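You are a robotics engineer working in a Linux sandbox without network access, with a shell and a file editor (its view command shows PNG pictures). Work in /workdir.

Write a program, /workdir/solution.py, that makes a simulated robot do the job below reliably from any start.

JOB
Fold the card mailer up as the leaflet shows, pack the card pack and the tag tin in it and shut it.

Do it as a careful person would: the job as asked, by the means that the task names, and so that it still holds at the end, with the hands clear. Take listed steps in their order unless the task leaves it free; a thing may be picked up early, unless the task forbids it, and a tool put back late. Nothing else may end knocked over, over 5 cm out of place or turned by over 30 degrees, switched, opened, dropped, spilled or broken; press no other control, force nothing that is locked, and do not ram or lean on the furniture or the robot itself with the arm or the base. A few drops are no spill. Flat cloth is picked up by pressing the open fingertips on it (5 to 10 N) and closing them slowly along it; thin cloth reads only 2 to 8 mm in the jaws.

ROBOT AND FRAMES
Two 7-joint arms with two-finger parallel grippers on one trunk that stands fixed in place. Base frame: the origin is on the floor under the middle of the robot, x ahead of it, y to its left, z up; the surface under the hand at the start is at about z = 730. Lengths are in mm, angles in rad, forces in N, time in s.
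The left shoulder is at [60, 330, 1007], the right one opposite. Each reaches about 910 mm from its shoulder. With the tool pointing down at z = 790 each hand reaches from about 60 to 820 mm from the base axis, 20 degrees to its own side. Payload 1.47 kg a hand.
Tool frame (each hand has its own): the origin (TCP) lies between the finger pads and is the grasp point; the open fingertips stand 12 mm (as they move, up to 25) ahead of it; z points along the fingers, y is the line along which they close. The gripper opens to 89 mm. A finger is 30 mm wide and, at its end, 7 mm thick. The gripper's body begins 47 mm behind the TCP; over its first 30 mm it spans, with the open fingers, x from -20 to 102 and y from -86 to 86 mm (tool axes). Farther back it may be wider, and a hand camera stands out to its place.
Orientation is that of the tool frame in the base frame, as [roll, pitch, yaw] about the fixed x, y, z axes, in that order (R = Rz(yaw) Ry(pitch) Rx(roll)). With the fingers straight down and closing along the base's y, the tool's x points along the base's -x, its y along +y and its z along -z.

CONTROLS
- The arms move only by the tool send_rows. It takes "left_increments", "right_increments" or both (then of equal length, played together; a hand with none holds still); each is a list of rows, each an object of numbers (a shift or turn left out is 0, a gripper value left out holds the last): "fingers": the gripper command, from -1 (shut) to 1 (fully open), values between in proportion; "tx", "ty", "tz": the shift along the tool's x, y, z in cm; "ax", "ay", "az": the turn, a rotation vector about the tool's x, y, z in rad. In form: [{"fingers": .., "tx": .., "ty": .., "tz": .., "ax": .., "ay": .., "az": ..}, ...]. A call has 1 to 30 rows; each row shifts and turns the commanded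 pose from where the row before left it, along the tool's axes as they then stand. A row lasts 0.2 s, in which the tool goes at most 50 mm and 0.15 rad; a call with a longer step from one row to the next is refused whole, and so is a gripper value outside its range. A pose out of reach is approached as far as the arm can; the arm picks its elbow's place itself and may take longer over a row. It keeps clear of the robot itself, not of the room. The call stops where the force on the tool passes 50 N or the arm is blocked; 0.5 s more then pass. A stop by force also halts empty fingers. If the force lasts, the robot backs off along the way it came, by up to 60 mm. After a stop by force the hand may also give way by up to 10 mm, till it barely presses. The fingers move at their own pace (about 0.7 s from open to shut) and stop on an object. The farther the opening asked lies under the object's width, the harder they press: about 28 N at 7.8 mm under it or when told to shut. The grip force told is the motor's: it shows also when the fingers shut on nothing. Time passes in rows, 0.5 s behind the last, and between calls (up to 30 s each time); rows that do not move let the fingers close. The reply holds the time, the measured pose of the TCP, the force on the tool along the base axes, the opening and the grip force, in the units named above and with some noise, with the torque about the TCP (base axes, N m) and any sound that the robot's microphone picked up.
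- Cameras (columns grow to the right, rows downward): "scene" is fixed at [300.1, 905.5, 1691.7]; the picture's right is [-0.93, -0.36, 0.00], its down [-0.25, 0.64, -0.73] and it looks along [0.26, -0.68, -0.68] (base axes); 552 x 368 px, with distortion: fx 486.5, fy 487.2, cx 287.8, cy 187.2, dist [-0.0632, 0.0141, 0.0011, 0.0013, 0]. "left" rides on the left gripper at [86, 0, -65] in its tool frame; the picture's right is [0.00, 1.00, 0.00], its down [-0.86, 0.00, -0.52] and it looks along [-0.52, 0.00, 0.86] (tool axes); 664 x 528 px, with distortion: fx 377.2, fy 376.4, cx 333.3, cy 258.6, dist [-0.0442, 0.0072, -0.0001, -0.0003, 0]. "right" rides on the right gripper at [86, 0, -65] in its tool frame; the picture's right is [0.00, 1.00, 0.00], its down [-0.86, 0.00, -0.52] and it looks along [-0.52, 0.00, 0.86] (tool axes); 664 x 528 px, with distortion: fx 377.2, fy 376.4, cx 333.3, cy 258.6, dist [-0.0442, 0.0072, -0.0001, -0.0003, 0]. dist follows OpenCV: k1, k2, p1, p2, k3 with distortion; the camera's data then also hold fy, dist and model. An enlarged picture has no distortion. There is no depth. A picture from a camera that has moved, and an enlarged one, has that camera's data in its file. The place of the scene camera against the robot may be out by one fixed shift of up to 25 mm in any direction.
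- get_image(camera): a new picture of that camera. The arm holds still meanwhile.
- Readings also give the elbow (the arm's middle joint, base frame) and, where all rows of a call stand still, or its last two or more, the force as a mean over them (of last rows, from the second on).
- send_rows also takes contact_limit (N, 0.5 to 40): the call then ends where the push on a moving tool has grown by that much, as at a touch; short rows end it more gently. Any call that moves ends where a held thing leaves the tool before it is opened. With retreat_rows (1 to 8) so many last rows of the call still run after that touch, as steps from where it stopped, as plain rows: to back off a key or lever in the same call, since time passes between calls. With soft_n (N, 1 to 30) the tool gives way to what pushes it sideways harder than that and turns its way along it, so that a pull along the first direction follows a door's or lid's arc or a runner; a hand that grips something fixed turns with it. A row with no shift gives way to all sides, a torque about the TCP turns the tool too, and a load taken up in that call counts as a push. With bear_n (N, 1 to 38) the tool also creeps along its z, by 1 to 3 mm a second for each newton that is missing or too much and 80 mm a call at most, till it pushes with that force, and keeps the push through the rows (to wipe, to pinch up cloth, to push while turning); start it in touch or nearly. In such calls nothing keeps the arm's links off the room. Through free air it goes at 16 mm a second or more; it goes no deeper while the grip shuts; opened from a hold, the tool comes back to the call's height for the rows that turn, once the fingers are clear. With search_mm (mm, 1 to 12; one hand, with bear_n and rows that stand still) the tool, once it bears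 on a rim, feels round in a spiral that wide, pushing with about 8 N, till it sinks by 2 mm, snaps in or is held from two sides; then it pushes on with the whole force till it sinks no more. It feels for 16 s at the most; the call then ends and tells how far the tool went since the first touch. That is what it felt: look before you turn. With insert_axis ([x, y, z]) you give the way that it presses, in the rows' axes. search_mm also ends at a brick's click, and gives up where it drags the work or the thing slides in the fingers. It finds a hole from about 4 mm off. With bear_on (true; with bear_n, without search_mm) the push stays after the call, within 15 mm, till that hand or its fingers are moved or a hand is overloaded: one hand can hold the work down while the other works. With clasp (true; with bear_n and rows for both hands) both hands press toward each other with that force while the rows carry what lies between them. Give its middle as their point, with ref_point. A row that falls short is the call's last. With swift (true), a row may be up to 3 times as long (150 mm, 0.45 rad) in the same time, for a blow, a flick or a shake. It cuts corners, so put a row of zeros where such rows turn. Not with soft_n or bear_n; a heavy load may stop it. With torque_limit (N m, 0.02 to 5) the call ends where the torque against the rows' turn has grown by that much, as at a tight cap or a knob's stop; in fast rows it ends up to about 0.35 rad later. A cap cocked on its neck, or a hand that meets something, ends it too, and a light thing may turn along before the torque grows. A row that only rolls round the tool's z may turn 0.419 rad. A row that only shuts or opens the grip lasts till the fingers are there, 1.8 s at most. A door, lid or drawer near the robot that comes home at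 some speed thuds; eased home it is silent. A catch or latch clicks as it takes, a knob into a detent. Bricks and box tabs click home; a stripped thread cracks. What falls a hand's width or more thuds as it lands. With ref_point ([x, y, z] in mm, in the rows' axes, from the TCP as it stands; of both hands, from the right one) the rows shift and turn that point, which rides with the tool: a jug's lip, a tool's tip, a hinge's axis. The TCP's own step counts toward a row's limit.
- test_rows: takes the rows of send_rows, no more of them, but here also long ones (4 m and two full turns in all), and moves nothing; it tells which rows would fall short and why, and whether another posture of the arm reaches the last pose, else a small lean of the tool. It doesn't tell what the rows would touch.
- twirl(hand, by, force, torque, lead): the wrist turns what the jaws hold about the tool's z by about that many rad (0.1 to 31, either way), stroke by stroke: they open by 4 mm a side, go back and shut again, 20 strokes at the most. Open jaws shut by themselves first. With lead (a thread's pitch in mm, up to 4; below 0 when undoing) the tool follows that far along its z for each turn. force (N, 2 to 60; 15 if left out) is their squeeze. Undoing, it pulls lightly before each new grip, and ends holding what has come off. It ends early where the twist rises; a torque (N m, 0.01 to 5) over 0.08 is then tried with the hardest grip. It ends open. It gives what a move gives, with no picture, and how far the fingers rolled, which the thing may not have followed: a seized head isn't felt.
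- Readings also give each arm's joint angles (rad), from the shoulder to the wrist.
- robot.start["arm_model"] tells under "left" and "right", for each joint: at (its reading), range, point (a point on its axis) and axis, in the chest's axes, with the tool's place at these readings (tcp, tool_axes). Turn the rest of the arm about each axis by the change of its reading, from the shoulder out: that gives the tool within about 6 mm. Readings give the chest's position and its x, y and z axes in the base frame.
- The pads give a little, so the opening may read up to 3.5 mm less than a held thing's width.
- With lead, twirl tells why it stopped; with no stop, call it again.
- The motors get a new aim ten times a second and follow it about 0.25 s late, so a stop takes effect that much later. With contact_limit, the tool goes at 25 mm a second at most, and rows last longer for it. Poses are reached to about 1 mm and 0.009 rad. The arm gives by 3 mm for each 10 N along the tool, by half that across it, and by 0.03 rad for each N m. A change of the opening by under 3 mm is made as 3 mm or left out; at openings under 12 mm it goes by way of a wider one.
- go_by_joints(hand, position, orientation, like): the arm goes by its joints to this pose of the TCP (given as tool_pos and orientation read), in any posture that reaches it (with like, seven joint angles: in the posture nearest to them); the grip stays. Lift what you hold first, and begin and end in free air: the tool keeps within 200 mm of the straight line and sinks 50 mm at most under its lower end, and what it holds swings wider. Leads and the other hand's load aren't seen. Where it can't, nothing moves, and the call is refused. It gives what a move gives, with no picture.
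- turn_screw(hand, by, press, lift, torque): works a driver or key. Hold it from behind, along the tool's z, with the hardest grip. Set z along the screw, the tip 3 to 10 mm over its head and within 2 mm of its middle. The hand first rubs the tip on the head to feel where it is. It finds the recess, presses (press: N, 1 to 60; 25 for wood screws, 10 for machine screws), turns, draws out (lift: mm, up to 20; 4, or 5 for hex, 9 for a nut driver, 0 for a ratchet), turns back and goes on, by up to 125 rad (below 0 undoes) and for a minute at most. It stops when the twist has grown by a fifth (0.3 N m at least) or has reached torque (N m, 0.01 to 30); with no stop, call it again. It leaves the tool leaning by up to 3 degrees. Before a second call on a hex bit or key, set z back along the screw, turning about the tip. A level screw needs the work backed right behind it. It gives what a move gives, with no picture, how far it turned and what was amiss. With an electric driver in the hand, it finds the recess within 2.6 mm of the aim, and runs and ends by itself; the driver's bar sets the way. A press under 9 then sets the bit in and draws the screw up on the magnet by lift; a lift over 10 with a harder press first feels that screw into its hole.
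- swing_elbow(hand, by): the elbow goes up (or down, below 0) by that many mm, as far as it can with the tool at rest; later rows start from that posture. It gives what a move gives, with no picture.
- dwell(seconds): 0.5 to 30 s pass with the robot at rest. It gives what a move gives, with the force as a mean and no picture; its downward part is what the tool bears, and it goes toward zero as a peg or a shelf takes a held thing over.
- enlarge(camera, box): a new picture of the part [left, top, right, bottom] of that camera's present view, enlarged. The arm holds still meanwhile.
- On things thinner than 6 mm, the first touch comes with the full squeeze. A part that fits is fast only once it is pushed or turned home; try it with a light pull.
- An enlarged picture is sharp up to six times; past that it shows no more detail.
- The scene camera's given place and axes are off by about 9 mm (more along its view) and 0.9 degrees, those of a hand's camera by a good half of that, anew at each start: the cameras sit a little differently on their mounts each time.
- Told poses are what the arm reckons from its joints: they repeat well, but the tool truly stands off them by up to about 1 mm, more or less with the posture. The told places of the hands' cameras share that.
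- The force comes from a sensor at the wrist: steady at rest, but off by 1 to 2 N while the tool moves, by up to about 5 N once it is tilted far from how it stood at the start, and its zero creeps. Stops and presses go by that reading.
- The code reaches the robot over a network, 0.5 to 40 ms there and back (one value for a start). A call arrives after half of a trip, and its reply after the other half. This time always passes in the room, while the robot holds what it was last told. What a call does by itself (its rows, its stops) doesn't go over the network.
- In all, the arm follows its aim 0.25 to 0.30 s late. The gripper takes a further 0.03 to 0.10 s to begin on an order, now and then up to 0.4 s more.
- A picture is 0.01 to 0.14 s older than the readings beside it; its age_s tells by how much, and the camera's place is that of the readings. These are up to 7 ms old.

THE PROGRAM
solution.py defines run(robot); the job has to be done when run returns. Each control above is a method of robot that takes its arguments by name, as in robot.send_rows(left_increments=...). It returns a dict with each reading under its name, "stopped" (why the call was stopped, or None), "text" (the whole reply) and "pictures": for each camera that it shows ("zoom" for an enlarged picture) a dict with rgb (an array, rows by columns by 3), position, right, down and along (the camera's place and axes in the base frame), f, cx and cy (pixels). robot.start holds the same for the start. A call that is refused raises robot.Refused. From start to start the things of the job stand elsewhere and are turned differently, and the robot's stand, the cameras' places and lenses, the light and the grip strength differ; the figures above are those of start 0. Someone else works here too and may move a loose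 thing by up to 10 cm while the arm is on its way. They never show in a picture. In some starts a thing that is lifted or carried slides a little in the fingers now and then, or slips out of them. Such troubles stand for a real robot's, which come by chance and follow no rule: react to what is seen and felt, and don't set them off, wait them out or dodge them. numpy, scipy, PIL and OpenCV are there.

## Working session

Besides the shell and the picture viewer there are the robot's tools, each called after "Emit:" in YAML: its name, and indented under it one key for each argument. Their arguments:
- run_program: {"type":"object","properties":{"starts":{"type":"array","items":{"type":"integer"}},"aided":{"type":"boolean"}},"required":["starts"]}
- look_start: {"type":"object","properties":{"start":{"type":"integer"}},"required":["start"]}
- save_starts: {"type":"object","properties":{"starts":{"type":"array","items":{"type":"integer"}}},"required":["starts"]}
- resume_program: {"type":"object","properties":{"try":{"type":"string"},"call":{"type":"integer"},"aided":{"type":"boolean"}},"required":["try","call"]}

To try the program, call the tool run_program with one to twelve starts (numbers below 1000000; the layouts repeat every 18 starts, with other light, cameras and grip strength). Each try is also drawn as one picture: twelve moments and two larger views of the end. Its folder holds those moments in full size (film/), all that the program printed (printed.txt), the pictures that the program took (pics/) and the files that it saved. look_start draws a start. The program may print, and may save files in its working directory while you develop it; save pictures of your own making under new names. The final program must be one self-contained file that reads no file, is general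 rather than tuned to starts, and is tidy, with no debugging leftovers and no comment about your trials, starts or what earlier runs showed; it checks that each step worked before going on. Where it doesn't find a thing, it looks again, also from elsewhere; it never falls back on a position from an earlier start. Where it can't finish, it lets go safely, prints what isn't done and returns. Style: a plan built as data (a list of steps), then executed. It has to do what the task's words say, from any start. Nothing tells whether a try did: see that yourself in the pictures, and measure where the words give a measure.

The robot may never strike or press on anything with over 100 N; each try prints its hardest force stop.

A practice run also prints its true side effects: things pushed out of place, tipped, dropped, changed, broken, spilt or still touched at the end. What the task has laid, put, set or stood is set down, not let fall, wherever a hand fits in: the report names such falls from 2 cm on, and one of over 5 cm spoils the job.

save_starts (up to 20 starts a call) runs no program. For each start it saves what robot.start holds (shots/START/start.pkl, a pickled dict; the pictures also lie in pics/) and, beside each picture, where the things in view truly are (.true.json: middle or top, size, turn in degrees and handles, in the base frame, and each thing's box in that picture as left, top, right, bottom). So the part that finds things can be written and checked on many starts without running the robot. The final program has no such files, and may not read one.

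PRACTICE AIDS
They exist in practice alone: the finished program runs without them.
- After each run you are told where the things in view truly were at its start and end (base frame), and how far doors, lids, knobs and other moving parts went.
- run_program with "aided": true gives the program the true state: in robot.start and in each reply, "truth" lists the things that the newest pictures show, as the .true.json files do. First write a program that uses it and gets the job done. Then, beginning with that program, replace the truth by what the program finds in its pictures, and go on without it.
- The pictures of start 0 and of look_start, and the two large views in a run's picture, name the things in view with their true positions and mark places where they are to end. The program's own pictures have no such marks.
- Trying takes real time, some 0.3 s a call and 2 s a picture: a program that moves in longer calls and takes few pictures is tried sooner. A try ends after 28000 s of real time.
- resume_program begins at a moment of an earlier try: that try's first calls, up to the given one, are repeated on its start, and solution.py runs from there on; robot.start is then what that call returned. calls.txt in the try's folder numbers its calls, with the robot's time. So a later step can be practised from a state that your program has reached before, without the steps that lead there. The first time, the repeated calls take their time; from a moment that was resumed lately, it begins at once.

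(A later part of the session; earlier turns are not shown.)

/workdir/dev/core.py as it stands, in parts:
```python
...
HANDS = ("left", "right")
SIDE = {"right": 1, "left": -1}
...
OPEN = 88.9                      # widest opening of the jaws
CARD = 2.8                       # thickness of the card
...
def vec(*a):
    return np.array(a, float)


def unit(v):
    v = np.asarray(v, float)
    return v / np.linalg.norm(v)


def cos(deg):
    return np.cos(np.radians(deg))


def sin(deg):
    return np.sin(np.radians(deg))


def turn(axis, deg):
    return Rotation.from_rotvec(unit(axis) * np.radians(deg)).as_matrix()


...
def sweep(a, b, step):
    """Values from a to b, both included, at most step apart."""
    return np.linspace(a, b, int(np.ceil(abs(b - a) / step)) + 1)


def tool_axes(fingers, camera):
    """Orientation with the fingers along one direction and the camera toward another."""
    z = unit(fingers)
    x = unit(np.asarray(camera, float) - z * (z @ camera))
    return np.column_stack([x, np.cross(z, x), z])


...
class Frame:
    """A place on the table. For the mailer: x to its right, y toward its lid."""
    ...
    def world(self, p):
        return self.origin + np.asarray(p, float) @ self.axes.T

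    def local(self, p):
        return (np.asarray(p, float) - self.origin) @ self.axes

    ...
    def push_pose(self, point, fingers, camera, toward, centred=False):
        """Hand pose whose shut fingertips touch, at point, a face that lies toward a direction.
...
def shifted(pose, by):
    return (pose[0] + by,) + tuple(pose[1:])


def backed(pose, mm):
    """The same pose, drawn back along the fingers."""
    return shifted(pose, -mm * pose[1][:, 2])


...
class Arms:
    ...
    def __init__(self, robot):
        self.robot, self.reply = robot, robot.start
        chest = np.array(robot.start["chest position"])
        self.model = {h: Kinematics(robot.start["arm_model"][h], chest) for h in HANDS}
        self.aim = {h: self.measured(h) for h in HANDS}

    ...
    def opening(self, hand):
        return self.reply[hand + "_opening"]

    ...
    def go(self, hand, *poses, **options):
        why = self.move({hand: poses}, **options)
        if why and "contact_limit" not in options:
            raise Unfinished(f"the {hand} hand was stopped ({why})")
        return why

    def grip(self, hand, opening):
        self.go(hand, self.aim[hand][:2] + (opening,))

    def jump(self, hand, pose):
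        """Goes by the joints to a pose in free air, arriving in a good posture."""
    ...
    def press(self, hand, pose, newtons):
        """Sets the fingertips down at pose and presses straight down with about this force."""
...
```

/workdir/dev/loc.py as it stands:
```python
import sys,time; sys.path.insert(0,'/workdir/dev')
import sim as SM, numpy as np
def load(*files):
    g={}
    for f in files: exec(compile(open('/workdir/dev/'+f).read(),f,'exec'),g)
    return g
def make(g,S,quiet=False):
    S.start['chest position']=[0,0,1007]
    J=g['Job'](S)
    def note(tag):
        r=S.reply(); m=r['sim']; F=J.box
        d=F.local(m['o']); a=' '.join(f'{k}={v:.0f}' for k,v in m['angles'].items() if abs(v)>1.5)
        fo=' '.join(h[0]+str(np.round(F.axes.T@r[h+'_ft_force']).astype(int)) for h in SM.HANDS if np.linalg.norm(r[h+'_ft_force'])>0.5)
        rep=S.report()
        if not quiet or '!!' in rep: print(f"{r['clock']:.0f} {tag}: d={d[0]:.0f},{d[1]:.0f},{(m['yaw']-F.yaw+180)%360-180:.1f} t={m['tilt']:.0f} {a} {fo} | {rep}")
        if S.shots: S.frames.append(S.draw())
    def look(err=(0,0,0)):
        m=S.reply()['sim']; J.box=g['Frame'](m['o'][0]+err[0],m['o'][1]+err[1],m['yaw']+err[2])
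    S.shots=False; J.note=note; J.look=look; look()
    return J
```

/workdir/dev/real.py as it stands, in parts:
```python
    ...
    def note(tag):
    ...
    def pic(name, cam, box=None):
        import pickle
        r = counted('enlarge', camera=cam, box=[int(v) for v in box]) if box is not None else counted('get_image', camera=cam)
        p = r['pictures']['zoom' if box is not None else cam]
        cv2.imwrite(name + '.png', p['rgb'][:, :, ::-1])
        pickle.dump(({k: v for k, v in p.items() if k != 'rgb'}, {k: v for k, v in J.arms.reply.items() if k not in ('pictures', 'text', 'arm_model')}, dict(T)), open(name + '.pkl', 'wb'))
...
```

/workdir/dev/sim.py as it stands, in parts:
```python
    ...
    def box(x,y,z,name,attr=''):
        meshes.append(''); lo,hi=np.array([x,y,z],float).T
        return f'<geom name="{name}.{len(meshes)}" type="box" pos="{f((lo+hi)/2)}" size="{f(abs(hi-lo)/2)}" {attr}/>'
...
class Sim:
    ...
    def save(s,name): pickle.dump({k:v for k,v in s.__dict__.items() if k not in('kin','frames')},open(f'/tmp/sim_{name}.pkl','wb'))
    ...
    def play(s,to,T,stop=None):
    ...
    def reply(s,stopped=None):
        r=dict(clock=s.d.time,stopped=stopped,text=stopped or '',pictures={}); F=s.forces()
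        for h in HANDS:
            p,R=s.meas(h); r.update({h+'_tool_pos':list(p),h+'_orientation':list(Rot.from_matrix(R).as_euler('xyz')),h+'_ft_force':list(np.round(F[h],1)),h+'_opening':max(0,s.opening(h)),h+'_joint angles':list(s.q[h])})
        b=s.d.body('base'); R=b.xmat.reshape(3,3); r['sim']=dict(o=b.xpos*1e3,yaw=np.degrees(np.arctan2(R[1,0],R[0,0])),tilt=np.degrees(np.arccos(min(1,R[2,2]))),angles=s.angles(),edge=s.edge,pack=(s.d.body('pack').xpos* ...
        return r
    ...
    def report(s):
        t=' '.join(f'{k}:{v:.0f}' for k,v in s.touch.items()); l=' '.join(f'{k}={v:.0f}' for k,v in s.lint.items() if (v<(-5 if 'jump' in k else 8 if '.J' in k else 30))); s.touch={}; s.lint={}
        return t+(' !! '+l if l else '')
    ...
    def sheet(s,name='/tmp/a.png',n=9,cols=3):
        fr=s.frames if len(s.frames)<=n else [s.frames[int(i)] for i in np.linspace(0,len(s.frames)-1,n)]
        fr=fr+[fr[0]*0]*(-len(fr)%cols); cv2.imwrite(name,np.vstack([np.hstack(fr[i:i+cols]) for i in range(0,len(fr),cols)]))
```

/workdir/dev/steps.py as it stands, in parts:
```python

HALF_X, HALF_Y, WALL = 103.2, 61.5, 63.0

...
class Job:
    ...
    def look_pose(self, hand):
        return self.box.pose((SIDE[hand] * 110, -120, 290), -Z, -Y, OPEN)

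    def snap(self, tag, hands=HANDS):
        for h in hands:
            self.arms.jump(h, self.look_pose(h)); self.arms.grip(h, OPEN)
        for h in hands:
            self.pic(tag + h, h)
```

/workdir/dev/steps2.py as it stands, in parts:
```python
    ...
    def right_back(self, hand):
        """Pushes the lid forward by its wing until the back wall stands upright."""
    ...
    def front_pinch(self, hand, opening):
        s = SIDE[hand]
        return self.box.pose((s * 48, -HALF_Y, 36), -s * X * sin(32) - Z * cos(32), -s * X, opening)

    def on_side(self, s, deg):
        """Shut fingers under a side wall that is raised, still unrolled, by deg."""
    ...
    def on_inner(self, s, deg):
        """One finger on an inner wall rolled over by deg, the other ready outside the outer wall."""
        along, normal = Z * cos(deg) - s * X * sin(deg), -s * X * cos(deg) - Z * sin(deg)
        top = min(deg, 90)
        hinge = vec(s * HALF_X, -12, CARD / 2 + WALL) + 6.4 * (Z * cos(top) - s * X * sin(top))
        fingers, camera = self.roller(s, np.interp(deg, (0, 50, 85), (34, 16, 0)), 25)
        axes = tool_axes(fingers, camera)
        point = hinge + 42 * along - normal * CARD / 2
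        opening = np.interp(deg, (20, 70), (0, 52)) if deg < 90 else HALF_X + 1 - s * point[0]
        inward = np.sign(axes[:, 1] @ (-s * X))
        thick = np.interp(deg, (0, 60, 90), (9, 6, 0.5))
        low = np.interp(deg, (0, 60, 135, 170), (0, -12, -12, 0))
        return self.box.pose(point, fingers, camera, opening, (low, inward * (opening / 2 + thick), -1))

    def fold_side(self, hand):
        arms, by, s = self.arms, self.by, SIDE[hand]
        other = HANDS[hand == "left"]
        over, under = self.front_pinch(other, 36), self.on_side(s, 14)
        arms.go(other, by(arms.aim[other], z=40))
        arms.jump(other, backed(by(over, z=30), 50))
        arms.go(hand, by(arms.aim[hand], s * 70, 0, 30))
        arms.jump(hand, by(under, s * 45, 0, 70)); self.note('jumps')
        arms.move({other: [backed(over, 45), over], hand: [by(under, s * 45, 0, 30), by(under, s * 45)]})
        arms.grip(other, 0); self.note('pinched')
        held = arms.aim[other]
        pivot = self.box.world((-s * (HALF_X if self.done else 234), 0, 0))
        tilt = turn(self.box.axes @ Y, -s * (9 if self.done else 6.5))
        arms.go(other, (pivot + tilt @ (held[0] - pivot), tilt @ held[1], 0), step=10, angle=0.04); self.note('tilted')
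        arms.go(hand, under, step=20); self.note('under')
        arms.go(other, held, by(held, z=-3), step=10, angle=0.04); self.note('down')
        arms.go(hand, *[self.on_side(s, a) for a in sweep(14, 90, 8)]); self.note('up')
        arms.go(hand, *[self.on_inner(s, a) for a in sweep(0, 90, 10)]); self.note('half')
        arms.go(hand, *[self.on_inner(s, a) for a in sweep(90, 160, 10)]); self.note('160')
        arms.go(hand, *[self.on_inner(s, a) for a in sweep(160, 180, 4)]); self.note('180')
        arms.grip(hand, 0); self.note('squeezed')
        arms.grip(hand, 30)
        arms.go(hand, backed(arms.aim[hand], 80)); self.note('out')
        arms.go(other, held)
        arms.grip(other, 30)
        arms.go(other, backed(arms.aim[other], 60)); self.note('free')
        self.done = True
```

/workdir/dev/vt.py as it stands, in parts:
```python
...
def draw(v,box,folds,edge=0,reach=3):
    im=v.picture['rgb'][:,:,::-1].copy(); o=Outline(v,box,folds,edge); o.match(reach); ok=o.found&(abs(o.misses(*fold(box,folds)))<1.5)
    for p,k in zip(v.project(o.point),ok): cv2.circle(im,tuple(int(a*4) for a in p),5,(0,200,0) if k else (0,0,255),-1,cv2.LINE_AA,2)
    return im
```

```bash
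cd /workdir; python3 - <<'E'
p='dev/steps2.py'; s=open(p).read()
s=s.replace("point = hinge + 42 * along - normal * CARD / 2","point = hinge + np.interp(deg, (100, 140), (42, 50)) * along - normal * CARD / 2")
s=s.replace("low = np.interp(deg, (0, 60, 135, 170), (0, -12, -12, 0))","low = np.interp(deg, (0, 60), (0, -12))")
a=s.index("    def fold_side")
s=s[:a]+'''    def fold_side(self, hand):
        arms, by, s = self.arms, self.by, SIDE[hand]
        other = HANDS[hand == "left"]
        over, under = self.front_pinch(other, 36), self.on_side(s, 14)
        arms.jump(other, backed(by(over, z=30), 50))
        arms.go(other, backed(over, 45), over)
        arms.grip(other, 0); self.note('pinched')
        if not self.done:
            self.right_back(hand)
        arms.jump(hand, by(under, s * 45, 0, 70))
        arms.go(hand, by(under, s * 45))
        held = arms.aim[other]
        pivot = self.box.world((-s * (HALF_X if self.done else 234), 0, 0))
        tilt = turn(self.box.axes @ Y, -s * (9 if self.done else 6.5))
        arms.go(other, (pivot + tilt @ (held[0] - pivot), tilt @ held[1], 0), step=10, angle=0.04); self.note('tilted')
        arms.go(hand, under, step=20)
        arms.go(other, held, by(held, z=-3), step=10, angle=0.04); self.note('down')
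        arms.go(hand, *[self.on_side(s, a) for a in sweep(14, 90, 8)]); self.note('up')
        arms.go(hand, *[self.on_inner(s, a) for a in sweep(0, 148, 8)]); self.note('rolled')
        rolled = arms.aim[hand]
        for k in range(5):
            arms.go(hand, by(rolled, s * 5, 0, 2 + k)[:2] + (26,))
            arms.grip(hand, 0); self.note('squeezed')
            if arms.opening(hand) < 12:
                break
            arms.go(hand, rolled)
        arms.go(hand, by(rolled, s * 11, 0, 4)[:2] + (26,)); self.note('let')
        top = self.box.push_pose((s * 99, 0, WALL + CARD), rolled[1][:, 2] @ self.box.axes, Y, -Z)
        arms.go(hand, by(top, z=20)[:2] + (26,))
        arms.grip(hand, 0)
        arms.press(hand, top, 12); self.note('seated')
        arms.go(hand, by(top, z=50))
        arms.go(other, held)
        arms.grip(other, 30)
        arms.go(other, backed(arms.aim[other], 60)); self.note('free')
        self.done = True
'''
open(p,'w').write(s)
E
dev/mk <<'E'
J.edge=300; J.tlook(); J.note('0')
J.fold_side('right'); J.snap('S1'); J.tlook(); J.note('look'); J.fold_side('left'); J.snap('S2'); J.note('end')
E
```

```text
(no output)
```

Emit:
resume_program:
  try: "024_start3"
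  call: 125
  aided: true

```text
start 3: the program ran to its end; ended at 342 s after 68 calls; force stops 0; side effects: none; picture: runs/027_start3/film.png
truly, at the start (base frame, mm): card mailer middle [460.0, 53.0, 731.0], turned -94.0 degrees; card pack middle [536.0, 424.0, 739.0], turned -73.0 degrees; card mailer inside top [464.0, 53.0, 733.0], turned -94.0 degrees; tag tin middle [560.0, -211.0, 739.0], turned -87.0 degrees; card mailer left front ear middle [378.0, 187.0, 731.0], turned to -0.0 degrees (shut 90.0, open 0.0); card mailer left wall top middle [473.0, 222.0, 731.0], turned to 0.0 degrees (shut 90.0, open 0.0); card mailer left outer wall middle [470.0, 187.0, 731.0], turned to 0.0 degrees (shut 90.0, open 0.0); card mailer left inner wall middle [475.0, 256.0, 731.0], turned to 0.0 degrees (shut 90.0, open 0.0); card mailer right wall top middle [447.0, -117.0, 731.0], turned to 0.0 degrees (shut 90.0, open 0.0); card mailer right outer wall middle [449.0, -82.0, 731.0], turned to 0.0 degrees (shut 90.0, open 0.0); card mailer right back ear middle [541.0, -81.0, 731.0], turned to 0.0 degrees (shut 90.0, open 0.0); card mailer right inner wall middle [444.0, -151.0, 731.0], turned to 0.0 degrees (shut 90.0, open 0.0); card mailer right front ear middle [359.0, -67.0, 731.0], turned to -0.0 degrees (shut 90.0, open 0.0); card mailer left back ear middle [561.0, 173.0, 731.0], turned to 0.0 degrees (shut 90.0, open 0.0); card mailer front wall middle [367.0, 60.0, 731.0], turned to 0.0 degrees (shut 90.0, open 0.0); card mailer right lid wing middle [636.0, -76.0, 731.0], turned to 0.0 degrees (shut 90.0, open 0.0)
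truly, at the end (base frame, mm): card mailer middle [481.0, 54.0, 731.0], turned -88.0 degrees; card pack middle [536.0, 424.0, 739.0], turned -73.0 degrees; card mailer inside top [485.0, 54.0, 733.0], turned -88.0 degrees; tag tin middle [561.0, -210.0, 739.0], turned -87.0 degrees; card mailer tuck flap middle [544.0, 56.0, 942.0], turned to -0.0 degrees (shut 90.0, open 0.0); card mailer right lid wing middle [544.0, -59.0, 855.0], turned to 9.3 degrees (shut 90.0, open 0.0); card mailer left lid wing middle [540.0, 172.0, 855.0], turned to 0.0 degrees (shut 90.0, open 0.0); card mailer right wall top middle [484.0, -46.0, 795.0], turned to 81.3 degrees (shut 90.0, open 0.0); card mailer left wall top middle [477.0, 154.0, 795.0], turned to 81.6 degrees (shut 90.0, open 0.0); card mailer lid middle [544.0, 56.0, 854.0], turned to 0.5 degrees (shut 90.0, open 0.0); card mailer right front ear middle [450.0, -47.0, 762.0], turned to 89.6 degrees (shut 90.0, open 0.0); card mailer left front ear middle [443.0, 153.0, 762.0], turned to 89.5 degrees (shut 90.0, open 0.0); card mailer right inner wall middle [484.0, -42.0, 765.0], turned to 98.0 degrees (shut 90.0, open 0.0); card mailer left inner wall middle [477.0, 150.0, 764.0], turned to 97.7 degrees (shut 90.0, open 0.0); card mailer right outer wall middle [484.0, -49.0, 763.0], turned to 89.6 degrees (shut 90.0, open 0.0); card mailer left outer wall middle [477.0, 158.0, 763.0], turned to 89.6 degrees (shut 90.0, open 0.0)
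truly, parts that move: card mailer left front ear turns from 90 (shut) to 0 (open) degrees: -0 at the start, -0 to 90 on the way, 89.5 at the end; card mailer left wall top turns from 90 (shut) to 0 (open) degrees: 0 at the start, -0.6 to 99.4 on the way, 81.6 at the end; card mailer left outer wall turns from 90 (shut) to 0 (open) degrees: 0 at the start, 0 to 90.4 on the way, 89.6 at the end; card mailer left inner wall turns from 90 (shut) to 0 (open) degrees: 0 at the start, 0 to 110.6 on the way, 97.7 at the end; card mailer right wall top turns from 90 (shut) to 0 (open) degrees: 0 at the start, -0.7 to 96.4 on the way, 81.3 at the end; card mailer right outer wall turns from 90 (shut) to 0 (open) degrees: 0 at the start, 0 to 90.4 on the way, 89.6 at the end; card mailer right back ear turns from 90 (shut) to 0 (open) degrees: 0 at the start, 0 to 90.3 on the way, 89.5 at the end; card mailer right inner wall turns from 90 (shut) to 0 (open) degrees: 0 at the start, 0 to 105.4 on the way, 98 at the end
0 0 d=0,0,0 fw=76 lbe=88 lfe=89 rbe=87 rfe=89 rlw=6  
3 pinched d=-2,-1,0 bw=72 fw=90   lw2.7
6 pushed d=-1,-2,-1 t2 bw=92 fw=92 l=7 rlw=19   lw3.3
7 upright d=-2,-1,0 bw=88 fw=90 l=1 rlw=9   lw2.7
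10 tilted d=-3,-1,0 t9 bw=84 fw=84 low=4   lw2.7
12 down d=-2,0,0 fw=90 low=1 riw=4 row=9 rwt=5 l-1,-3,8  lw2.7
13 up d=-2,1,0 rbe=89 row=86 l-1,-2,7  lw3.3
14 rolled d=-3,3,0 riw=59 row=90 rwt=93 l-2,-0,7  lw3.3
16 squeezed d=-2,3,0 rfe=90 riw=105 rwt=69 l1,2,6 r6,-5,11  lw3.3 rw13.2
19 squeezed d=-3,2,0 riw=102 rwt=78 l-2,0,6 r5,0,2  lw3.3 rw9.6
20 let d=-3,2,0 riw=100 l-2,1,6  lw2.7
HEARD ' 1.0, 0.0], [-0.0003, 0.0, 1.0]]\nheard: click, click'
25 seated d=-2,2,0 bw=88 riw=98 rwt=81 l-1,1,5 r1,-4,11  lw2.7
29 free d=-2,0,0   
35 look d=0,0,0   
38 pinched d=0,0,0    rw2.7
41 tilted d=1,-0,0 t9    rw2.7
43 down d=0,1,0 liw=4 low=10 lwt=5 r2,-2,7  rw2.7
44 up d=0,1,0 low=88 r-0,-0,5  rw3.3
45 rolled d=0,2,0 lbe=90 liw=49 low=90 lwt=99 r2,0,5  rw2.7
47 squeezed d=0,2,0 liw=75 lwt=89 l-3,1,2 r2,0,5  lw21.9 rw3.3
50 squeezed d=1,3,-1 liw=89 lwt=79 l-3,-1,3 r2,0,5  lw18.9 rw3.3
53 squeezed d=2,3,-1 liw=111 lwt=69 l-7,0,3 r4,1,5  lw9.6 rw3.3
54 let d=0,2,0 liw=100 lwt=79 r2,0,6  rw2.7
HEARD '.0001], [-0.0004, -0.0001, 1.0]]\nheard: click, click'
58 seated d=0,1,0 liw=98 lwt=82 l0,-4,13 r1,1,5  rw2.7
62 free d=0,1,0   
68 end d=0,1,0
```

```bash
cd /workdir; python3 - <<'E'
import cv2,numpy as np
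d='runs/027_start3/'
cv2.imwrite('/tmp/a.png',np.hstack([cv2.imread(d+n+'.png') for n in('S2left','S2right')]))
E
ls start0/pics shots/3/pics; tail -2 runs/027_start3/calls.txt
```

```text
shots/3/pics:
000_left.json
000_left.png
000_left.true.json
000_right.json
000_right.png
000_right.true.json
000_scene.json
000_scene.png
000_scene.true.json

start0/pics:
000_left.json
000_left.png
000_right.json
000_right.png
000_scene.json
000_scene.png
192 342.3 s get_image
193 342.3 s get_image
```

View /tmp/a.png

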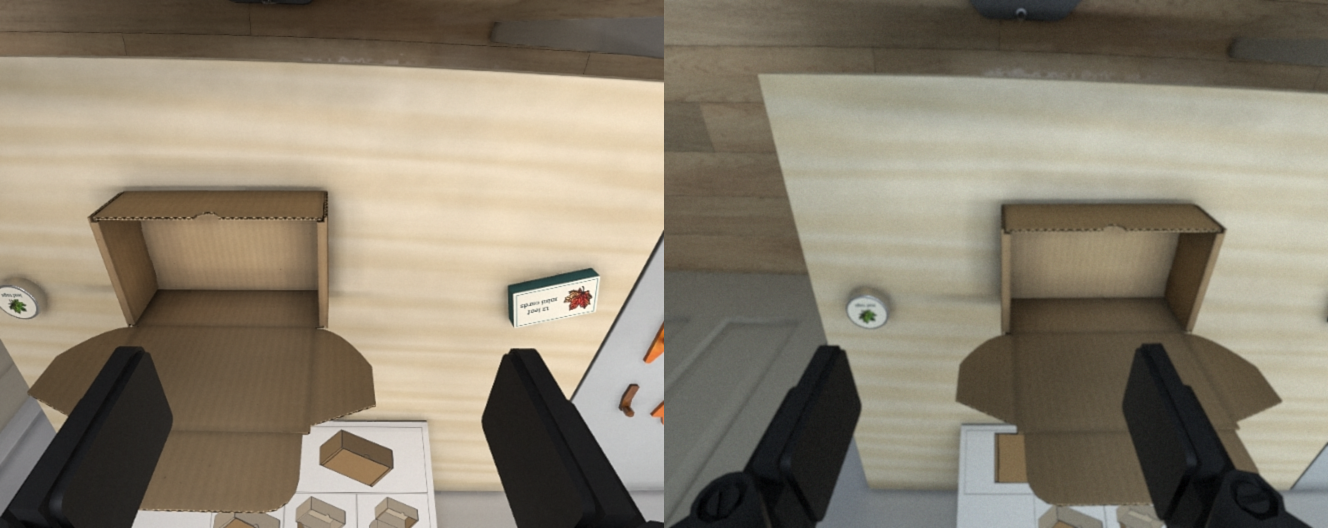

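```bash
cd /workdir; cat > dev/steps3.py <<'E'

    def hold_front(self, hand):
        over = self.front_pinch(hand, 36)
        self.arms.jump(hand, backed(self.by(over, z=30), 50))
        self.arms.go(hand, backed(over, 45), over)
        self.arms.grip(hand, 0); self.note('pinched')

    def let_go(self, hand):
        self.arms.grip(hand, 30)
        self.arms.go(hand, backed(self.arms.aim[hand], 70))

    def pack(self, hand, middle, heading, width, x):
        """Takes a thing lying at middle, with the camera toward heading, and sets it down in the tray."""
        arms, s = self.arms, SIDE[hand]
        def pose(point, heading, opening):
            camera = turn(Z, heading) @ X
            return Frame(0, 0, 0).pose((*(point[:2] + 10 * camera[:2] * (width > 53)), point[2]), -Z, camera, opening)
        take, goal, last = vec(*middle[:2], 4), self.box.world((x, 6, 0)) * (1, 1, 0) + (CARD + 4) * Z, self.box.yaw + 90 + s * 180
        arms.jump(hand, pose(take + 110 * Z, heading, 84))
        arms.go(hand, pose(take + 40 * Z, heading, 84), pose(take, heading, 84))
        arms.grip(hand, width - 10); self.note('gripped')
        hold = lambda point, heading: pose(point, heading, width)[:2] + (width - 10,)
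        arms.go(hand, hold(take + 85 * Z, heading), step=25)
        arms.go(hand, *[hold(take + t * (goal - take) + 85 * Z, heading + min(1, 1.4 * t) * (last - heading)) for t in sweep(0, 1, 0.1)]); self.note('carried')
        arms.go(hand, hold(goal + 8 * Z, last), step=25)
        arms.go(hand, hold(goal - 2 * Z, last), step=4, contact_limit=4); self.note('down')
        arms.grip(hand, width + 8); self.note('opened')
        arms.go(hand, shifted(arms.aim[hand], 110 * Z)); self.note('packed')

    @staticmethod
    def lid_panel(deg):
        """Direction and outer normal of a panel that leans forward from upright by deg."""
        return Z * cos(deg) - Y * sin(deg), Z * sin(deg) + Y * cos(deg)

    def on_tuck(self, s, deg, opening):
        along = self.lid_panel(deg)[0]
        point = vec(s * 62, HALF_Y, CARD / 2 + WALL + LID) + 27 * along
        return self.box.pose(point, -s * X * cos(25) - along * sin(25), along, opening)

    def fold_tuck(self, hand):
        arms, s = self.arms, SIDE[hand]
        arms.jump(hand, backed(self.on_tuck(s, 0, 60), 90))
        arms.go(hand, backed(self.on_tuck(s, 0, 60), 50), self.on_tuck(s, 0, 60))
        arms.grip(hand, 0); self.note('has tuck')
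        arms.go(hand, *[self.on_tuck(s, a, 0) for a in sweep(0, 104, 7)]); self.note('tuck')
        arms.go(hand, *[self.on_tuck(s, a, 0) for a in sweep(104, 55, 7)])
        arms.grip(hand, 30)
        arms.go(hand, backed(arms.aim[hand], 70)); self.note('tuck rel')

    def on_lid_wing(self, s, deg):
        """One finger behind a wing that is folded by deg, the other ready behind the lid."""
        along, normal = s * X * cos(deg) - Y * sin(deg), -Y * cos(deg) - s * X * sin(deg)
        out = np.interp(deg, (0, 50, 85), (30, 16, 0))
        fingers = (-s * X * cos(out) - Y * sin(out)) * cos(20) - Z * sin(20)
        point = vec(s * 92.5, HALF_Y, 137) + 42 * along - normal * CARD / 2
        opening = np.interp(deg, (20, 70), (0, 54)) if deg < 90 else HALF_Y + np.interp(deg, (105, 135), (10, 2)) - point[1]
        forward = np.sign(tool_axes(fingers, Z)[:, 1] @ -Y)
        thick = np.interp(deg, (0, 60, 90), (9, 6, 0.5))
        return self.box.pose(point, fingers, Z, opening, (np.interp(deg, (0, 60), (0, 12)), forward * (opening / 2 + thick), -1))

    def fold_wing(self, hand):
        arms, by, s = self.arms, self.by, SIDE[hand]
        start = self.on_lid_wing(s, 0)
        arms.jump(hand, by(start, s * 80, -20, 10))
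        arms.go(hand, by(start, s * 40, 14), by(start, 0, 14), *[self.on_lid_wing(s, a) for a in sweep(0, 90, 10)]); self.note('wing 90')
        arms.go(hand, *[self.on_lid_wing(s, a) for a in sweep(90, 172, 10)]); self.note('wing'); 
        arms.go(hand, *[self.on_lid_wing(s, a) for a in sweep(172, 80, 12)], by(self.on_lid_wing(s, 80), s * 60)); self.note('wing rel')

    def on_lid(self, s, lid, tuck):
        """Both fingers astride the tuck's crease: one on the lid, closed by lid, one on the tuck, folded by tuck."""
        (along, normal), (flap, face) = self.lid_panel(lid), self.lid_panel(lid + tuck)
        crease = vec(s * 58, HALF_Y, CARD / 2 + WALL) + LID * along
        on_lid, on_tuck = crease - 30 * along + normal * CARD / 2, crease + 36 * flap + face * CARD / 2
        across = on_tuck - on_lid
        out = unit(np.cross(across, X))
        out = out * np.sign(out @ normal)
        return self.box.pose((on_lid + on_tuck) / 2, -s * X * cos(12) - out * sin(12), out, np.linalg.norm(across) - 1, (-14, 0, -3))

    def shut_lid(self, hand):
        arms, by, s = self.arms, self.by, SIDE[hand]
        other = HANDS[hand == "left"]
        hold = self.box.pose((-s * 104, -5, WALL + 3), s * X * sin(25) - Z * cos(25), -s * X, 0, (-7, 0, 0))
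        arms.jump(other, by(hold, -s * 30, -30, 70))
        arms.press(other, hold, 28); self.note('held')
        start = self.on_lid(s, -10, 35)
        arms.jump(hand, by(start, s * 100, -20, 20))
        arms.go(hand, by(start, s * 60), start); self.note('at lid')
        arms.go(hand, *[self.on_lid(s, a, np.interp(a, (0, 25), (35, 50))) for a in sweep(-10, 50, 8)]); self.note('lid 50')
        arms.go(hand, *[self.on_lid(s, 50, a) for a in sweep(50, 112, 8)]); self.note('tuck 112')
        arms.go(hand, *[self.on_lid(s, a, 112) for a in sweep(50, 68, 4)]); self.note('lid 68')
        arms.go(hand, *[self.on_lid(s, 68, a) for a in sweep(112, 40, 10)]); self.note('tuck free')
        arms.go(other, by(arms.aim[other], z=20), by(arms.aim[other], -s * 60, 0, 60))
        arms.go(hand, *[self.on_lid(s, a, np.interp(a, (68, 90), (40, 5))) for a in sweep(68, 94, 4)]); self.note('lid 94')
        arms.go(hand, by(arms.aim[hand], z=50), step=15); self.note('shut')
E
sed -i 's/^HALF_X, HALF_Y, WALL = 103.2, 61.5, 63.0/HALF_X, HALF_Y, WALL, LID = 103.2, 61.5, 63.0, 120.0/' dev/steps1.py
echo pass | dev/mk
cat > /tmp/t3.py <<'E'
from loc import *
import mujoco
g=load('core.py','eyes.py','steps.py')
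def tray(o,edge,pack=(560,400,20),tin=(560,-300)):
    S=SM.Sim(o=o,edge=edge,pack=pack,tin=tin)
    for i,n in enumerate(S.names):
        a,mx={'front':(90,150),'back':(90,150)}.get(n,(0,0))
        if 'ear' in n: a,mx=90,170
        if 'outer' in n or 'top' in n or 'inner' in n: a,mx=90,95
        S.d.qpos[S.qa[i]]=np.radians(a); S.mx[i]=mx; S.rest[i]=(a-5 if mx>100 else a*0.55)
    S.play({},0.5); S.start=S.reply(); S.start['arm_model']=SM.ARM; return S
if __name__=='__main__':
  for o,e in (((480,50),400),((425,0),250)):
    S=tray(o,e); J=make(g,S); n=J.note
    def note(t):
        m=S.reply()['sim']; a=m['angles']; d=J.box.local(m['o'])
        print(t,f"d={d[0]:.0f},{d[1]:.0f},{(m['yaw']-J.box.yaw+180)%360-180:.0f} t{m['tilt']:.0f}",*[f'{k}={a[k]:.0f}' for k in('back','lid','tuck','rwing','lwing')],S.report())
        if S.shots: S.frames.append(S.draw())
    J.note=note; S.view=(70,25,1.0,(0,0,100))
    try:
        J.pack('left',(560,400),20-180*0,54,-38); J.arms.jump('left',J.look_pose('left')); J.pack('right',(560,-300),90,52,40); m=S.reply()['sim']; print(J.box.local(m['pack'][0]),m['pack'][1],J.box.local(m['tin']))
        S.shots=True
        J.arms.jump('right',J.look_pose('right')); J.hold_front('left'); J.fold_tuck('right'); J.fold_wing('right'); J.let_go('left')
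        J.hold_front('right'); J.fold_wing('left'); J.let_go('right'); S.save('W'); J.look(); J.shut_lid('right')
    except Exception as x: print(repr(x)); J.note('x')
    S.sheet(n=12,cols=4)
E
dev/r /tmp/t3.py
```

```text
gripped d=-0,-0,0 t0 back=90 lid=-0 tuck=-0 rwing=-0 lwing=-0 L_plate>table:10 L_pad>pack:52 !! l.J7=7
carried d=145,-53,10 t0 back=90 lid=2 tuck=0 rwing=0 lwing=2 L_plate>table:10 L_pad>pack:58 L_inner>lwing:2 L_body>lwing:3 L_link>lwing:0 !! l.J7=4
Unfinished('the left hand was stopped (stopped: force over 50 N in row 2 )')
x d=145,-52,11 t2 back=90 lid=1 tuck=0 rwing=0 lwing=1 L_body>lwing:58 L_pad>pack:67 L_plate>lwing:7 L_link>lwing:9 !! l.J7=6Traceback (most recent call last):
  File "/tmp/t3.py", line 26, in <module>
    S.sheet(n=12,cols=4)
    ~~~~~~~^^^^^^^^^^^^^
  File "/workdir/dev/sim.py", line 181, in sheet
    fr=fr+[fr[0]*0]*(-len(fr)%cols); cv2.imwrite(name,np.vstack([np.hstack(fr[i:i+cols]) for i in range(0,len(fr),cols)]))
           ~~^^^
IndexError: list index out of range
```

```bash
cd /workdir; python3 - <<'E'
p='dev/steps3.py'; s=open(p).read()
a=s.index("    def pack("); b=s.index("    @staticmethod\n    def lid_panel")
s=s[:a]+'''    def pack(self, hand, middle, heading, width, spot, last, ahead):
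        """Takes a thing lying at middle, with the camera toward heading, and sets it down in the tray."""
        arms, s = self.arms, SIDE[hand]
        def pose(point, z, heading, opening):
            camera = turn(Z, heading) @ X
            return Frame(0, 0, 0).pose((*(point[:2] + ahead * camera[:2]), z), -Z, camera, width)[:2] + (opening,)
        middle, last, grip = vec(*middle), self.box.yaw + last, width - 12
        beside, over, goal = (self.box.world((*p, 0)) for p in ((s * 240, -8), (spot[0], -8), spot))
        arms.jump(hand, pose(middle, 150, heading, OPEN))
        arms.go(hand, pose(middle, 40, heading, OPEN), pose(middle, 4, heading, OPEN))
        arms.grip(hand, grip); self.note('gripped')
        arms.go(hand, pose(middle, 104, heading, grip), pose(beside, 104, heading, grip), step=25)
        arms.go(hand, *[pose(beside, 104, a, grip) for a in sweep(heading, last, 60)]); self.note('turned')
        arms.go(hand, pose(over, 90, last, grip), pose(goal, 75, last, grip), pose(goal, CARD + 12, last, grip), step=25)
        arms.go(hand, pose(goal, CARD + 1, last, grip), step=4, contact_limit=4); self.note('down')
        arms.grip(hand, width + 7); self.note('opened')
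        arms.go(hand, shifted(arms.aim[hand], 100 * Z), self.by(arms.aim[hand], s * 30, -80, 140)); self.note('packed')

'''+s[b:]
open(p,'w').write(s)
p='/tmp/t3.py'; s=open(p).read()
s=s.replace("20-180*0,54,-38)","20,54,(-27,4),-90,10)").replace("90,52,40)","-45,52,(41,0),225,0)")
open(p,'w').write(s)
E
echo pass | dev/mk; dev/r /tmp/t3.py
```

```text
gripped d=-0,-0,0 t0 back=90 lid=-0 tuck=-0 rwing=-0 lwing=-0 L_pad>pack:58 !! l.J7=7
turned d=0,0,0 t0 back=90 lid=-0 tuck=-0 rwing=-0 lwing=-0 L_pad>pack:58 !! l.J4=7 l.J7=0
down d=-0,0,-0 t0 back=90 lid=-0 tuck=-0 rwing=-0 lwing=-0 L_pad>pack:58 !! l.J7=1
opened d=-0,0,-0 t0 back=90 lid=-0 tuck=-0 rwing=-0 lwing=-0 L_pad>pack:58 !! l.J7=6
packed d=-0,0,-0 t0 back=90 lid=-0 tuck=-0 rwing=-0 lwing=-0  !! l.J7=5
gripped d=-0,0,-0 t0 back=90 lid=-0 tuck=-0 rwing=-0 lwing=-0 R_pad>tin:57 !! l.J7=4 r.J7=4
turned d=-0,0,-0 t0 back=89 lid=-0 tuck=-0 rwing=-0 lwing=-0 R_pad>tin:57
down d=-0,0,-0 t0 back=89 lid=-0 tuck=-0 rwing=-0 lwing=-0 R_pad>tin:57
opened d=-0,0,-0 t0 back=89 lid=-0 tuck=-0 rwing=-0 lwing=-0 R_pad>tin:57
packed d=-0,0,-0 t0 back=89 lid=-0 tuck=-0 rwing=-0 lwing=-0 
[-26.98703353   4.00610344  11.69597157] 179.99942926714078 [ 4.10047383e+01 -5.80655148e-03  1.16977383e+01]
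pinched d=-0,0,-0 t0 back=89 lid=0 tuck=-0 rwing=-0 lwing=-0 L_pad>front:51 !! r.J7=6 l.J7=5 l.J4=6
has tuck d=0,-0,-0 t0 back=89 lid=1 tuck=-0 rwing=-0 lwing=-0 L_pad>front:51 R_pad>tuck:63 !! r.J7=7
tuck d=-1,1,0 t0 back=90 lid=7 tuck=97 rwing=-0 lwing=-0 L_pad>front:57 R_pad>tuck:532 R_plate>tuck:529 R_pad>lid:93 L_plate>linner:2 !! r.jump=-61 r.J7=-0 r.J4=7
tuck rel d=0,-0,-0 t0 back=85 lid=-0 tuck=49 rwing=-0 lwing=-0 L_pad>front:74 R_plate>tuck:583 R_pad>tuck:586 L_plate>linner:3 !! r.J4=7 r.J7=3
wing 90 d=-1,-5,-2 t2 back=91 lid=29 tuck=36 rwing=20 lwing=-1 L_pad>front:52 L_plate>linner:2 R_bar>rwing:7 R_plate>rwing:11 L_camera>tuck:1 !! r.J7=4 r.J4=7
wing d=-1,-1,-0 t0 back=91 lid=29 tuck=39 rwing=17 lwing=-1 L_pad>front:52 L_camera>tuck:2 R_plate>rwing:15 L_plate>linner:1 R_plate>lid:11 R_knuckle>rwing:18 !! r.J7=5
wing rel d=-0,-0,-0 t0 back=91 lid=15 tuck=45 rwing=8 lwing=-1 L_pad>front:56 L_camera>tuck:2 R_knuckle>rwing:5 L_plate>linner:2 R_plate>lid:12 R_plate>rwing:9 !! r.J7=5
pinched d=-86,63,-64 t0 back=87 lid=16 tuck=50 rwing=10 lwing=-1 L_pad>front:50 L_plate>linner:1 L_pad>linner:1 R_pad>rwing:17 L_body>tuck:2 L_camera>tuck:1 R_camera>rwing:6 R_pad>rinner:50 !! l.J4=6 r.J7=6 r.J4=7
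wing 90 d=-75,74,-70 t0 back=87 lid=16 tuck=49 rwing=10 lwing=-0 R_pad>rinner:52 !! l.J4=7 l.J7=5
wing d=-75,74,-70 t0 back=87 lid=16 tuck=49 rwing=10 lwing=-0  !! l.J7=5
wing rel d=-75,74,-70 t0 back=87 lid=16 tuck=49 rwing=10 lwing=-0  !! l.J7=5
Unfinished('the left hand cannot reach [684. 209. 885.]')
x d=0,0,0 t0 back=87 lid=16 tuck=49 rwing=10 lwing=-0  !! r.J4=7
gripped d=-0,-0,0 t0 back=90 lid=-0 tuck=-0 rwing=-0 lwing=-0 L_pad>pack:58 !! l.J7=7
turned d=-0,0,0 t0 back=90 lid=-0 tuck=-0 rwing=-0 lwing=-0 L_pad>pack:58 !! l.J4=6 l.J7=2
down d=-0,0,-0 t0 back=90 lid=-0 tuck=-0 rwing=-0 lwing=-0 L_pad>pack:58 !! l.J7=2
opened d=-0,0,-0 t0 back=90 lid=-0 tuck=-0 rwing=-0 lwing=-0 L_pad>pack:58 !! l.J7=7
packed d=-0,0,-0 t0 back=90 lid=-0 tuck=-0 rwing=-0 lwing=-0  !! l.J7=6
gripped d=-0,0,-0 t0 back=90 lid=-0 tuck=-0 rwing=-0 lwing=-0 R_pad>tin:57 !! l.J7=7 r.J7=4
turned d=-0,0,-0 t0 back=89 lid=-0 tuck=-0 rwing=-0 lwing=-0 R_pad>tin:57 !! r.J4=6
down d=-0,0,-0 t0 back=89 lid=-0 tuck=-0 rwing=-0 lwing=-0 R_pad>tin:57 !! r.J4=6
opened d=-0,0,-0 t0 back=89 lid=-0 tuck=-0 rwing=-0 lwing=-0 R_pad>tin:57
packed d=-0,0,-0 t0 back=89 lid=-0 tuck=-0 rwing=-0 lwing=-0  !! r.J4=7
[-26.9871894    4.00518608  11.69597157] 179.99955097633995 [ 4.10048383e+01 -5.41101868e-03  1.16977151e+01]
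pinched d=-0,0,-0 t0 back=89 lid=0 tuck=-0 rwing=-0 lwing=-0 L_pad>front:51 !! r.J4=7 r.J7=7 l.J7=7 l.J4=5
has tuck d=0,-0,-0 t0 back=89 lid=1 tuck=-0 rwing=-0 lwing=-0 L_pad>front:51 R_pad>tuck:81 !! r.J7=7
Unfinished('the right hand was stopped (stopped: force over 50 N in row 12 )')
x d=3,2,-1 t1 back=91 lid=6 tuck=64 rwing=-0 lwing=-0 L_pad>front:111 R_pad>tuck:607 R_plate>tuck:603 L_plate>linner:28 R_pad>lid:87 !! r.jump=-61 r.J7=-0 r.J4=5
```

```bash
cd /workdir; python3 - <<'E'
p='dev/steps3.py'; s=open(p).read()
s=s.replace("-s * X * cos(25) - along * sin(25), along, opening)","-s * X * cos(30) - along * sin(30), -along, opening)")
s=s.replace("point = vec(s * 92.5, HALF_Y, 137) + 42 * along","point = vec(s * 92.5, HALF_Y, 108) + 36 * along")
s=s.replace("opening = np.interp(deg, (20, 70), (0, 54))","opening = np.interp(deg, (20, 70), (0, 46))")
open(p,'w').write(s)
p='/tmp/t3.py'; s=open(p).read()
s=s.replace("J.note=note;","J.note=lambda t:S.report();").replace("S.shots=True","S.shots=True; J.note=note").replace("(((480,50),400),((425,0),250))","(((425,0),250),((480,50),400))")
open(p,'w').write(s)
E
echo pass | dev/mk; dev/r /tmp/t3.py
```

```text
[-26.9871894    4.00518608  11.69597157] 179.99955097633995 [ 4.10048383e+01 -5.41101868e-03  1.16977151e+01]
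pinched d=-0,0,-0 t0 back=89 lid=0 tuck=-0 rwing=-0 lwing=-0 L_pad>front:51 !! r.J4=7 r.J7=7 l.J7=7 l.J4=5
has tuck d=0,-0,-0 t0 back=89 lid=1 tuck=-0 rwing=0 lwing=0 L_pad>front:51 R_pad>tuck:202 !! r.J7=8
tuck d=-0,1,0 t0 back=89 lid=8 tuck=96 rwing=-0 lwing=-0 L_pad>front:73 R_pad>tuck:627 R_plate>tuck:626 L_plate>linner:2 R_pad>lid:18 !! r.J4=4
tuck rel d=1,-0,-0 t0 back=88 lid=-1 tuck=50 rwing=-0 lwing=-0 L_pad>front:72 R_pad>tuck:607 R_plate>tuck:604 L_plate>linner:2 !! r.J4=4
wing 90 d=-2,-1,-0 t2 back=91 lid=13 tuck=49 rwing=78 lwing=-0 L_pad>front:52 L_plate>linner:2 R_plate>rwing:15 R_bar>rwing:9 !! r.J4=4 r.J7=4
wing d=-6,1,2 t0 back=91 lid=-0 tuck=49 rwing=163 lwing=-0 L_pad>front:53 R_plate>rwing:6 L_plate>linner:2 R_pad>rwing:10 R_pad>lid:7 !! r.J7=4
wing rel d=-1,0,0 t0 back=87 lid=4 tuck=49 rwing=91 lwing=-0 L_pad>front:52 R_pad>lid:6 R_pad>rwing:7 L_plate>linner:1 !! r.J7=4
Unfinished('the right hand was stopped (stopped: force over 50 N in row 2 )')
x d=-10,8,-5 t0 back=87 lid=5 tuck=49 rwing=90 lwing=-0 L_pad>front:51 L_plate>linner:1 L_pad>linner:2 R_pad>rinner:86 !! l.J4=5 r.J7=5 r.J4=5
[-26.98703353   4.00610344  11.69597157] 179.99942926714078 [ 4.10047383e+01 -5.80655148e-03  1.16977383e+01]
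pinched d=-0,0,-0 t0 back=89 lid=0 tuck=-0 rwing=-0 lwing=-0 L_pad>front:51 !! r.J7=6 l.J7=5 l.J4=6
has tuck d=0,-0,-0 t0 back=89 lid=1 tuck=-1 rwing=0 lwing=0 L_pad>front:51 R_pad>tuck:11 R_plate>tuck:6 !! r.J7=8
tuck d=-0,1,0 t0 back=90 lid=7 tuck=96 rwing=-0 lwing=-0 L_pad>front:56 R_pad>tuck:1128 R_plate>tuck:1180 L_plate>linner:2 R_pad>lid:73 !! r.J4=6
Unfinished('the right hand was stopped (stopped: force over 50 N in row 1 )')
x d=-0,1,0 t0 back=91 lid=6 tuck=96 rwing=-0 lwing=-0 L_pad>front:51 R_pad>tuck:14 R_plate>tuck:90 L_plate>linner:2 !! r.J4=7
```

```bash
cd /workdir; cat > /tmp/t4.py <<'E'
exec(open('/tmp/t3.py').read().split("if __name__")[0])
for o,e in (((425,0),250),((480,50),400)):
    S=tray(o,e)
    for i,n in enumerate(S.names):
        if 'wing' in n or n=='tuck':
            a,mx=(86,172) if 'wing' in n else (50,100); S.d.qpos[S.qa[i]]=np.radians(a); S.mx[i]=mx; S.rest[i]=a
    S.play({},0.5); J=make(g,S)
    def note(t):
        m=S.reply()['sim']; a=m['angles']; d=J.box.local(m['o'])
        print(t,f"d={d[0]:.0f},{d[1]:.0f},{(m['yaw']-J.box.yaw+180)%360-180:.0f} t{m['tilt']:.0f}",*[f'{k}={a[k]:.0f}' for k in('back','lid','tuck','rwing','lwing','linner')],S.report())
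        S.frames.append(S.draw())
    J.note=note; S.view=(-50,20,1.2,(0,0,100))
    try:
        for h in SM.HANDS: J.arms.jump(h,J.look_pose(h))
        J.shut_lid('right')
    except Exception as x: print(repr(x)); J.note('x')
S.sheet(n=8,cols=4)
E
dev/r /tmp/t4.py
```

```text
held d=0,0,0 t0 back=90 lid=0 tuck=50 rwing=86 lwing=86 linner=90 L_plate>ltop:22 !! l.J7=6 r.J7=3 l.J4=5
at lid d=0,0,0 t0 back=90 lid=0 tuck=50 rwing=86 lwing=86 linner=90 L_plate>ltop:22 !! r.J7=8
lid 50 d=0,-0,-0 t0 back=90 lid=50 tuck=51 rwing=87 lwing=88 linner=90 L_plate>ltop:21 R_pad>lid:3 R_pad>tuck:0 !! r.J4=7 r.J7=5
tuck 112 d=0,2,1 t0 back=89 lid=53 tuck=102 rwing=87 lwing=88 linner=90 R_pad>lid:4 R_pad>tuck:8 L_plate>ltop:21 L_pad>ltop:6 !! r.jump=-62 r.J7=-1
lid 68 d=0,2,1 t0 back=89 lid=71 tuck=101 rwing=88 lwing=89 linner=90 R_pad>lid:1 R_pad>tuck:6 L_plate>ltop:16 L_pad>ltop:4 !! r.J7=0
tuck free d=1,2,1 t0 back=89 lid=70 tuck=97 rwing=89 lwing=89 linner=90 R_pad>lid:3 R_pad>tuck:6 L_plate>ltop:16 L_pad>ltop:3 !! r.jump=-62 r.J7=-1
lid 94 d=1,2,1 t0 back=90 lid=93 tuck=86 rwing=92 lwing=89 linner=90 R_pad>lid:7 L_plate>ltop:16 L_pad>ltop:3 !! l.J4=6 r.J7=-1
shut d=1,2,1 t0 back=90 lid=93 tuck=86 rwing=93 lwing=89 linner=90 R_pad>lid:7 !! r.J7=-0
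held d=0,0,0 t0 back=90 lid=0 tuck=50 rwing=86 lwing=86 linner=90 L_plate>ltop:22 !! l.J7=4 r.J7=3 l.J4=7
at lid d=0,0,0 t0 back=90 lid=0 tuck=50 rwing=86 lwing=86 linner=90 L_plate>ltop:22 !! r.J7=8
lid 50 d=0,-0,-0 t0 back=90 lid=50 tuck=51 rwing=87 lwing=88 linner=90 L_plate>ltop:21 R_pad>lid:3 R_pad>tuck:0 !! r.J7=6
tuck 112 d=0,2,1 t0 back=87 lid=55 tuck=100 rwing=87 lwing=88 linner=90 R_pad>lid:2 R_pad>tuck:7 L_plate>ltop:21 L_pad>ltop:4 !! r.jump=-62 r.J7=-0
lid 68 d=0,2,1 t0 back=88 lid=65 tuck=100 rwing=88 lwing=89 linner=90 R_pad>tuck:18 L_plate>ltop:16 L_pad>ltop:4 R_pad>lid:14 !! r.J7=-0
tuck free d=0,2,1 t0 back=85 lid=70 tuck=89 rwing=89 lwing=89 linner=90 R_pad>lid:19 R_pad>tuck:13 L_plate>ltop:16 L_pad>ltop:3 !! r.jump=-62 r.J7=-0
Unfinished('the right hand was stopped (stopped: force over 50 N in row 4 )')
x d=-0,2,1 t0 back=86 lid=69 tuck=53 rwing=89 lwing=89 linner=94 R_pad>lid:53 L_plate>ltop:16 L_pad>ltop:3 !! l.J4=8 r.J7=2
```

```bash
cd /workdir; python3 - <<'E'
p='dev/steps3.py'; s=open(p).read()
s=s.replace("""        return self.box.pose((on_lid + on_tuck) / 2, -s * X * cos(12) - out * sin(12), out, np.linalg.norm(across) - 1, (-14, 0, -3))""",
"""        lean = np.interp(lid, (0, 50), (70, 30))
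        return self.box.pose((on_lid + on_tuck) / 2, -s * X * sin(lean) - out * cos(lean), out, np.linalg.norm(across) - 1, (-13, 0, -1))""")
s=s.replace("vec(s * 58, HALF_Y","vec(s * 50, HALF_Y").replace("112","118")
open(p,'w').write(s)
E
echo pass | dev/mk; dev/r /tmp/t4.py | cut -c1-150 | grep -v "^held\|^at lid"
dev/mk <<'E'
J.edge=300; J.tlook(); J.note('0'); J.done=True
def things(): print([ (np.round(J.box.local(J.T[k]['centre'])), J.T[k]['yaw']) for k in ('card pack','tag tin')])
for h in HANDS: J.pic('P0'+h,h)
p=J.T['card pack']; print(p)
J.pack('left',p['centre'][:2],p['yaw']%180,54,(-27,4),-90,10); A.jump('left',J.look_pose('left'))
J.pack('right',J.T['tag tin']['centre'][:2],-45,52,(41,0),225,0); J.snap('P2'); things(); J.tlook()
J.hold_front('left'); J.fold_tuck('right'); J.fold_wing('right'); J.let_go('left'); J.snap('W1'); J.note('look'); J.tlook()
J.hold_front('right'); J.fold_wing('left'); J.let_go('right'); J.snap('W2'); J.note('look'); J.tlook()
J.shut_lid('right'); J.snap('L'); J.note('end'); things()
E
```

```text
lid 50 d=0,-0,-0 t0 back=90 lid=50 tuck=51 rwing=87 lwing=88 linner=90 L_plate>ltop:21 R_pad>lid:3 R_pad>tuck:0 !! r.J4=8
tuck 118 d=0,2,1 t0 back=87 lid=56 tuck=105 rwing=87 lwing=88 linner=90 R_pad>lid:4 R_pad>tuck:7 L_plate>ltop:21 L_pad>ltop:4 !! r.J4=5 r.J7=3
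lid 68 d=1,2,1 t0 back=86 lid=73 tuck=104 rwing=88 lwing=89 linner=90 R_pad>lid:2 R_pad>tuck:6 L_plate>ltop:16 L_pad>ltop:3 !! r.jump=-62 r.J7=0 r.J5=
tuck free d=1,5,3 t0 back=87 lid=72 tuck=94 rwing=90 lwing=89 linner=90 R_pad>lid:5 R_pad>tuck:6 L_plate>ltop:17 L_pad>ltop:3 !! r.jump=-61 r.J5=-0 r.
lid 94 d=0,5,2 t0 back=88 lid=95 tuck=84 rwing=93 lwing=89 linner=90 R_pad>lid:7 L_plate>ltop:17 L_pad>ltop:2 !! l.J4=6 r.J4=5
shut d=0,5,2 t0 back=88 lid=95 tuck=85 rwing=93 lwing=89 linner=90 R_pad>lid:7 !! r.J4=5
lid 50 d=0,-0,-0 t0 back=90 lid=50 tuck=51 rwing=87 lwing=88 linner=90 L_plate>ltop:21 R_pad>lid:3 R_pad>tuck:0
tuck 118 d=0,2,1 t0 back=87 lid=56 tuck=105 rwing=87 lwing=88 linner=90 R_pad>lid:4 R_pad>tuck:7 L_plate>ltop:21 L_pad>ltop:6 !! r.J4=7 r.J7=3
lid 68 d=1,3,1 t0 back=87 lid=73 tuck=104 rwing=88 lwing=89 linner=90 R_pad>lid:2 R_pad>tuck:6 L_plate>ltop:16 L_pad>ltop:3 !! r.jump=-62 r.J7=1 r.J5=
tuck free d=1,4,2 t0 back=87 lid=72 tuck=95 rwing=89 lwing=89 linner=90 R_pad>lid:5 R_pad>tuck:6 L_plate>ltop:17 L_pad>ltop:3 !! r.jump=-61 r.J5=-0 r.
lid 94 d=1,4,2 t0 back=88 lid=94 tuck=85 rwing=92 lwing=92 linner=101 R_pad>lid:7 L_plate>ltop:17 L_pad>ltop:3 !! l.J4=8 r.J4=7
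shut d=1,4,2 t0 back=88 lid=94 tuck=85 rwing=93 lwing=92 linner=101 R_pad>lid:7 !! r.J4=7
```

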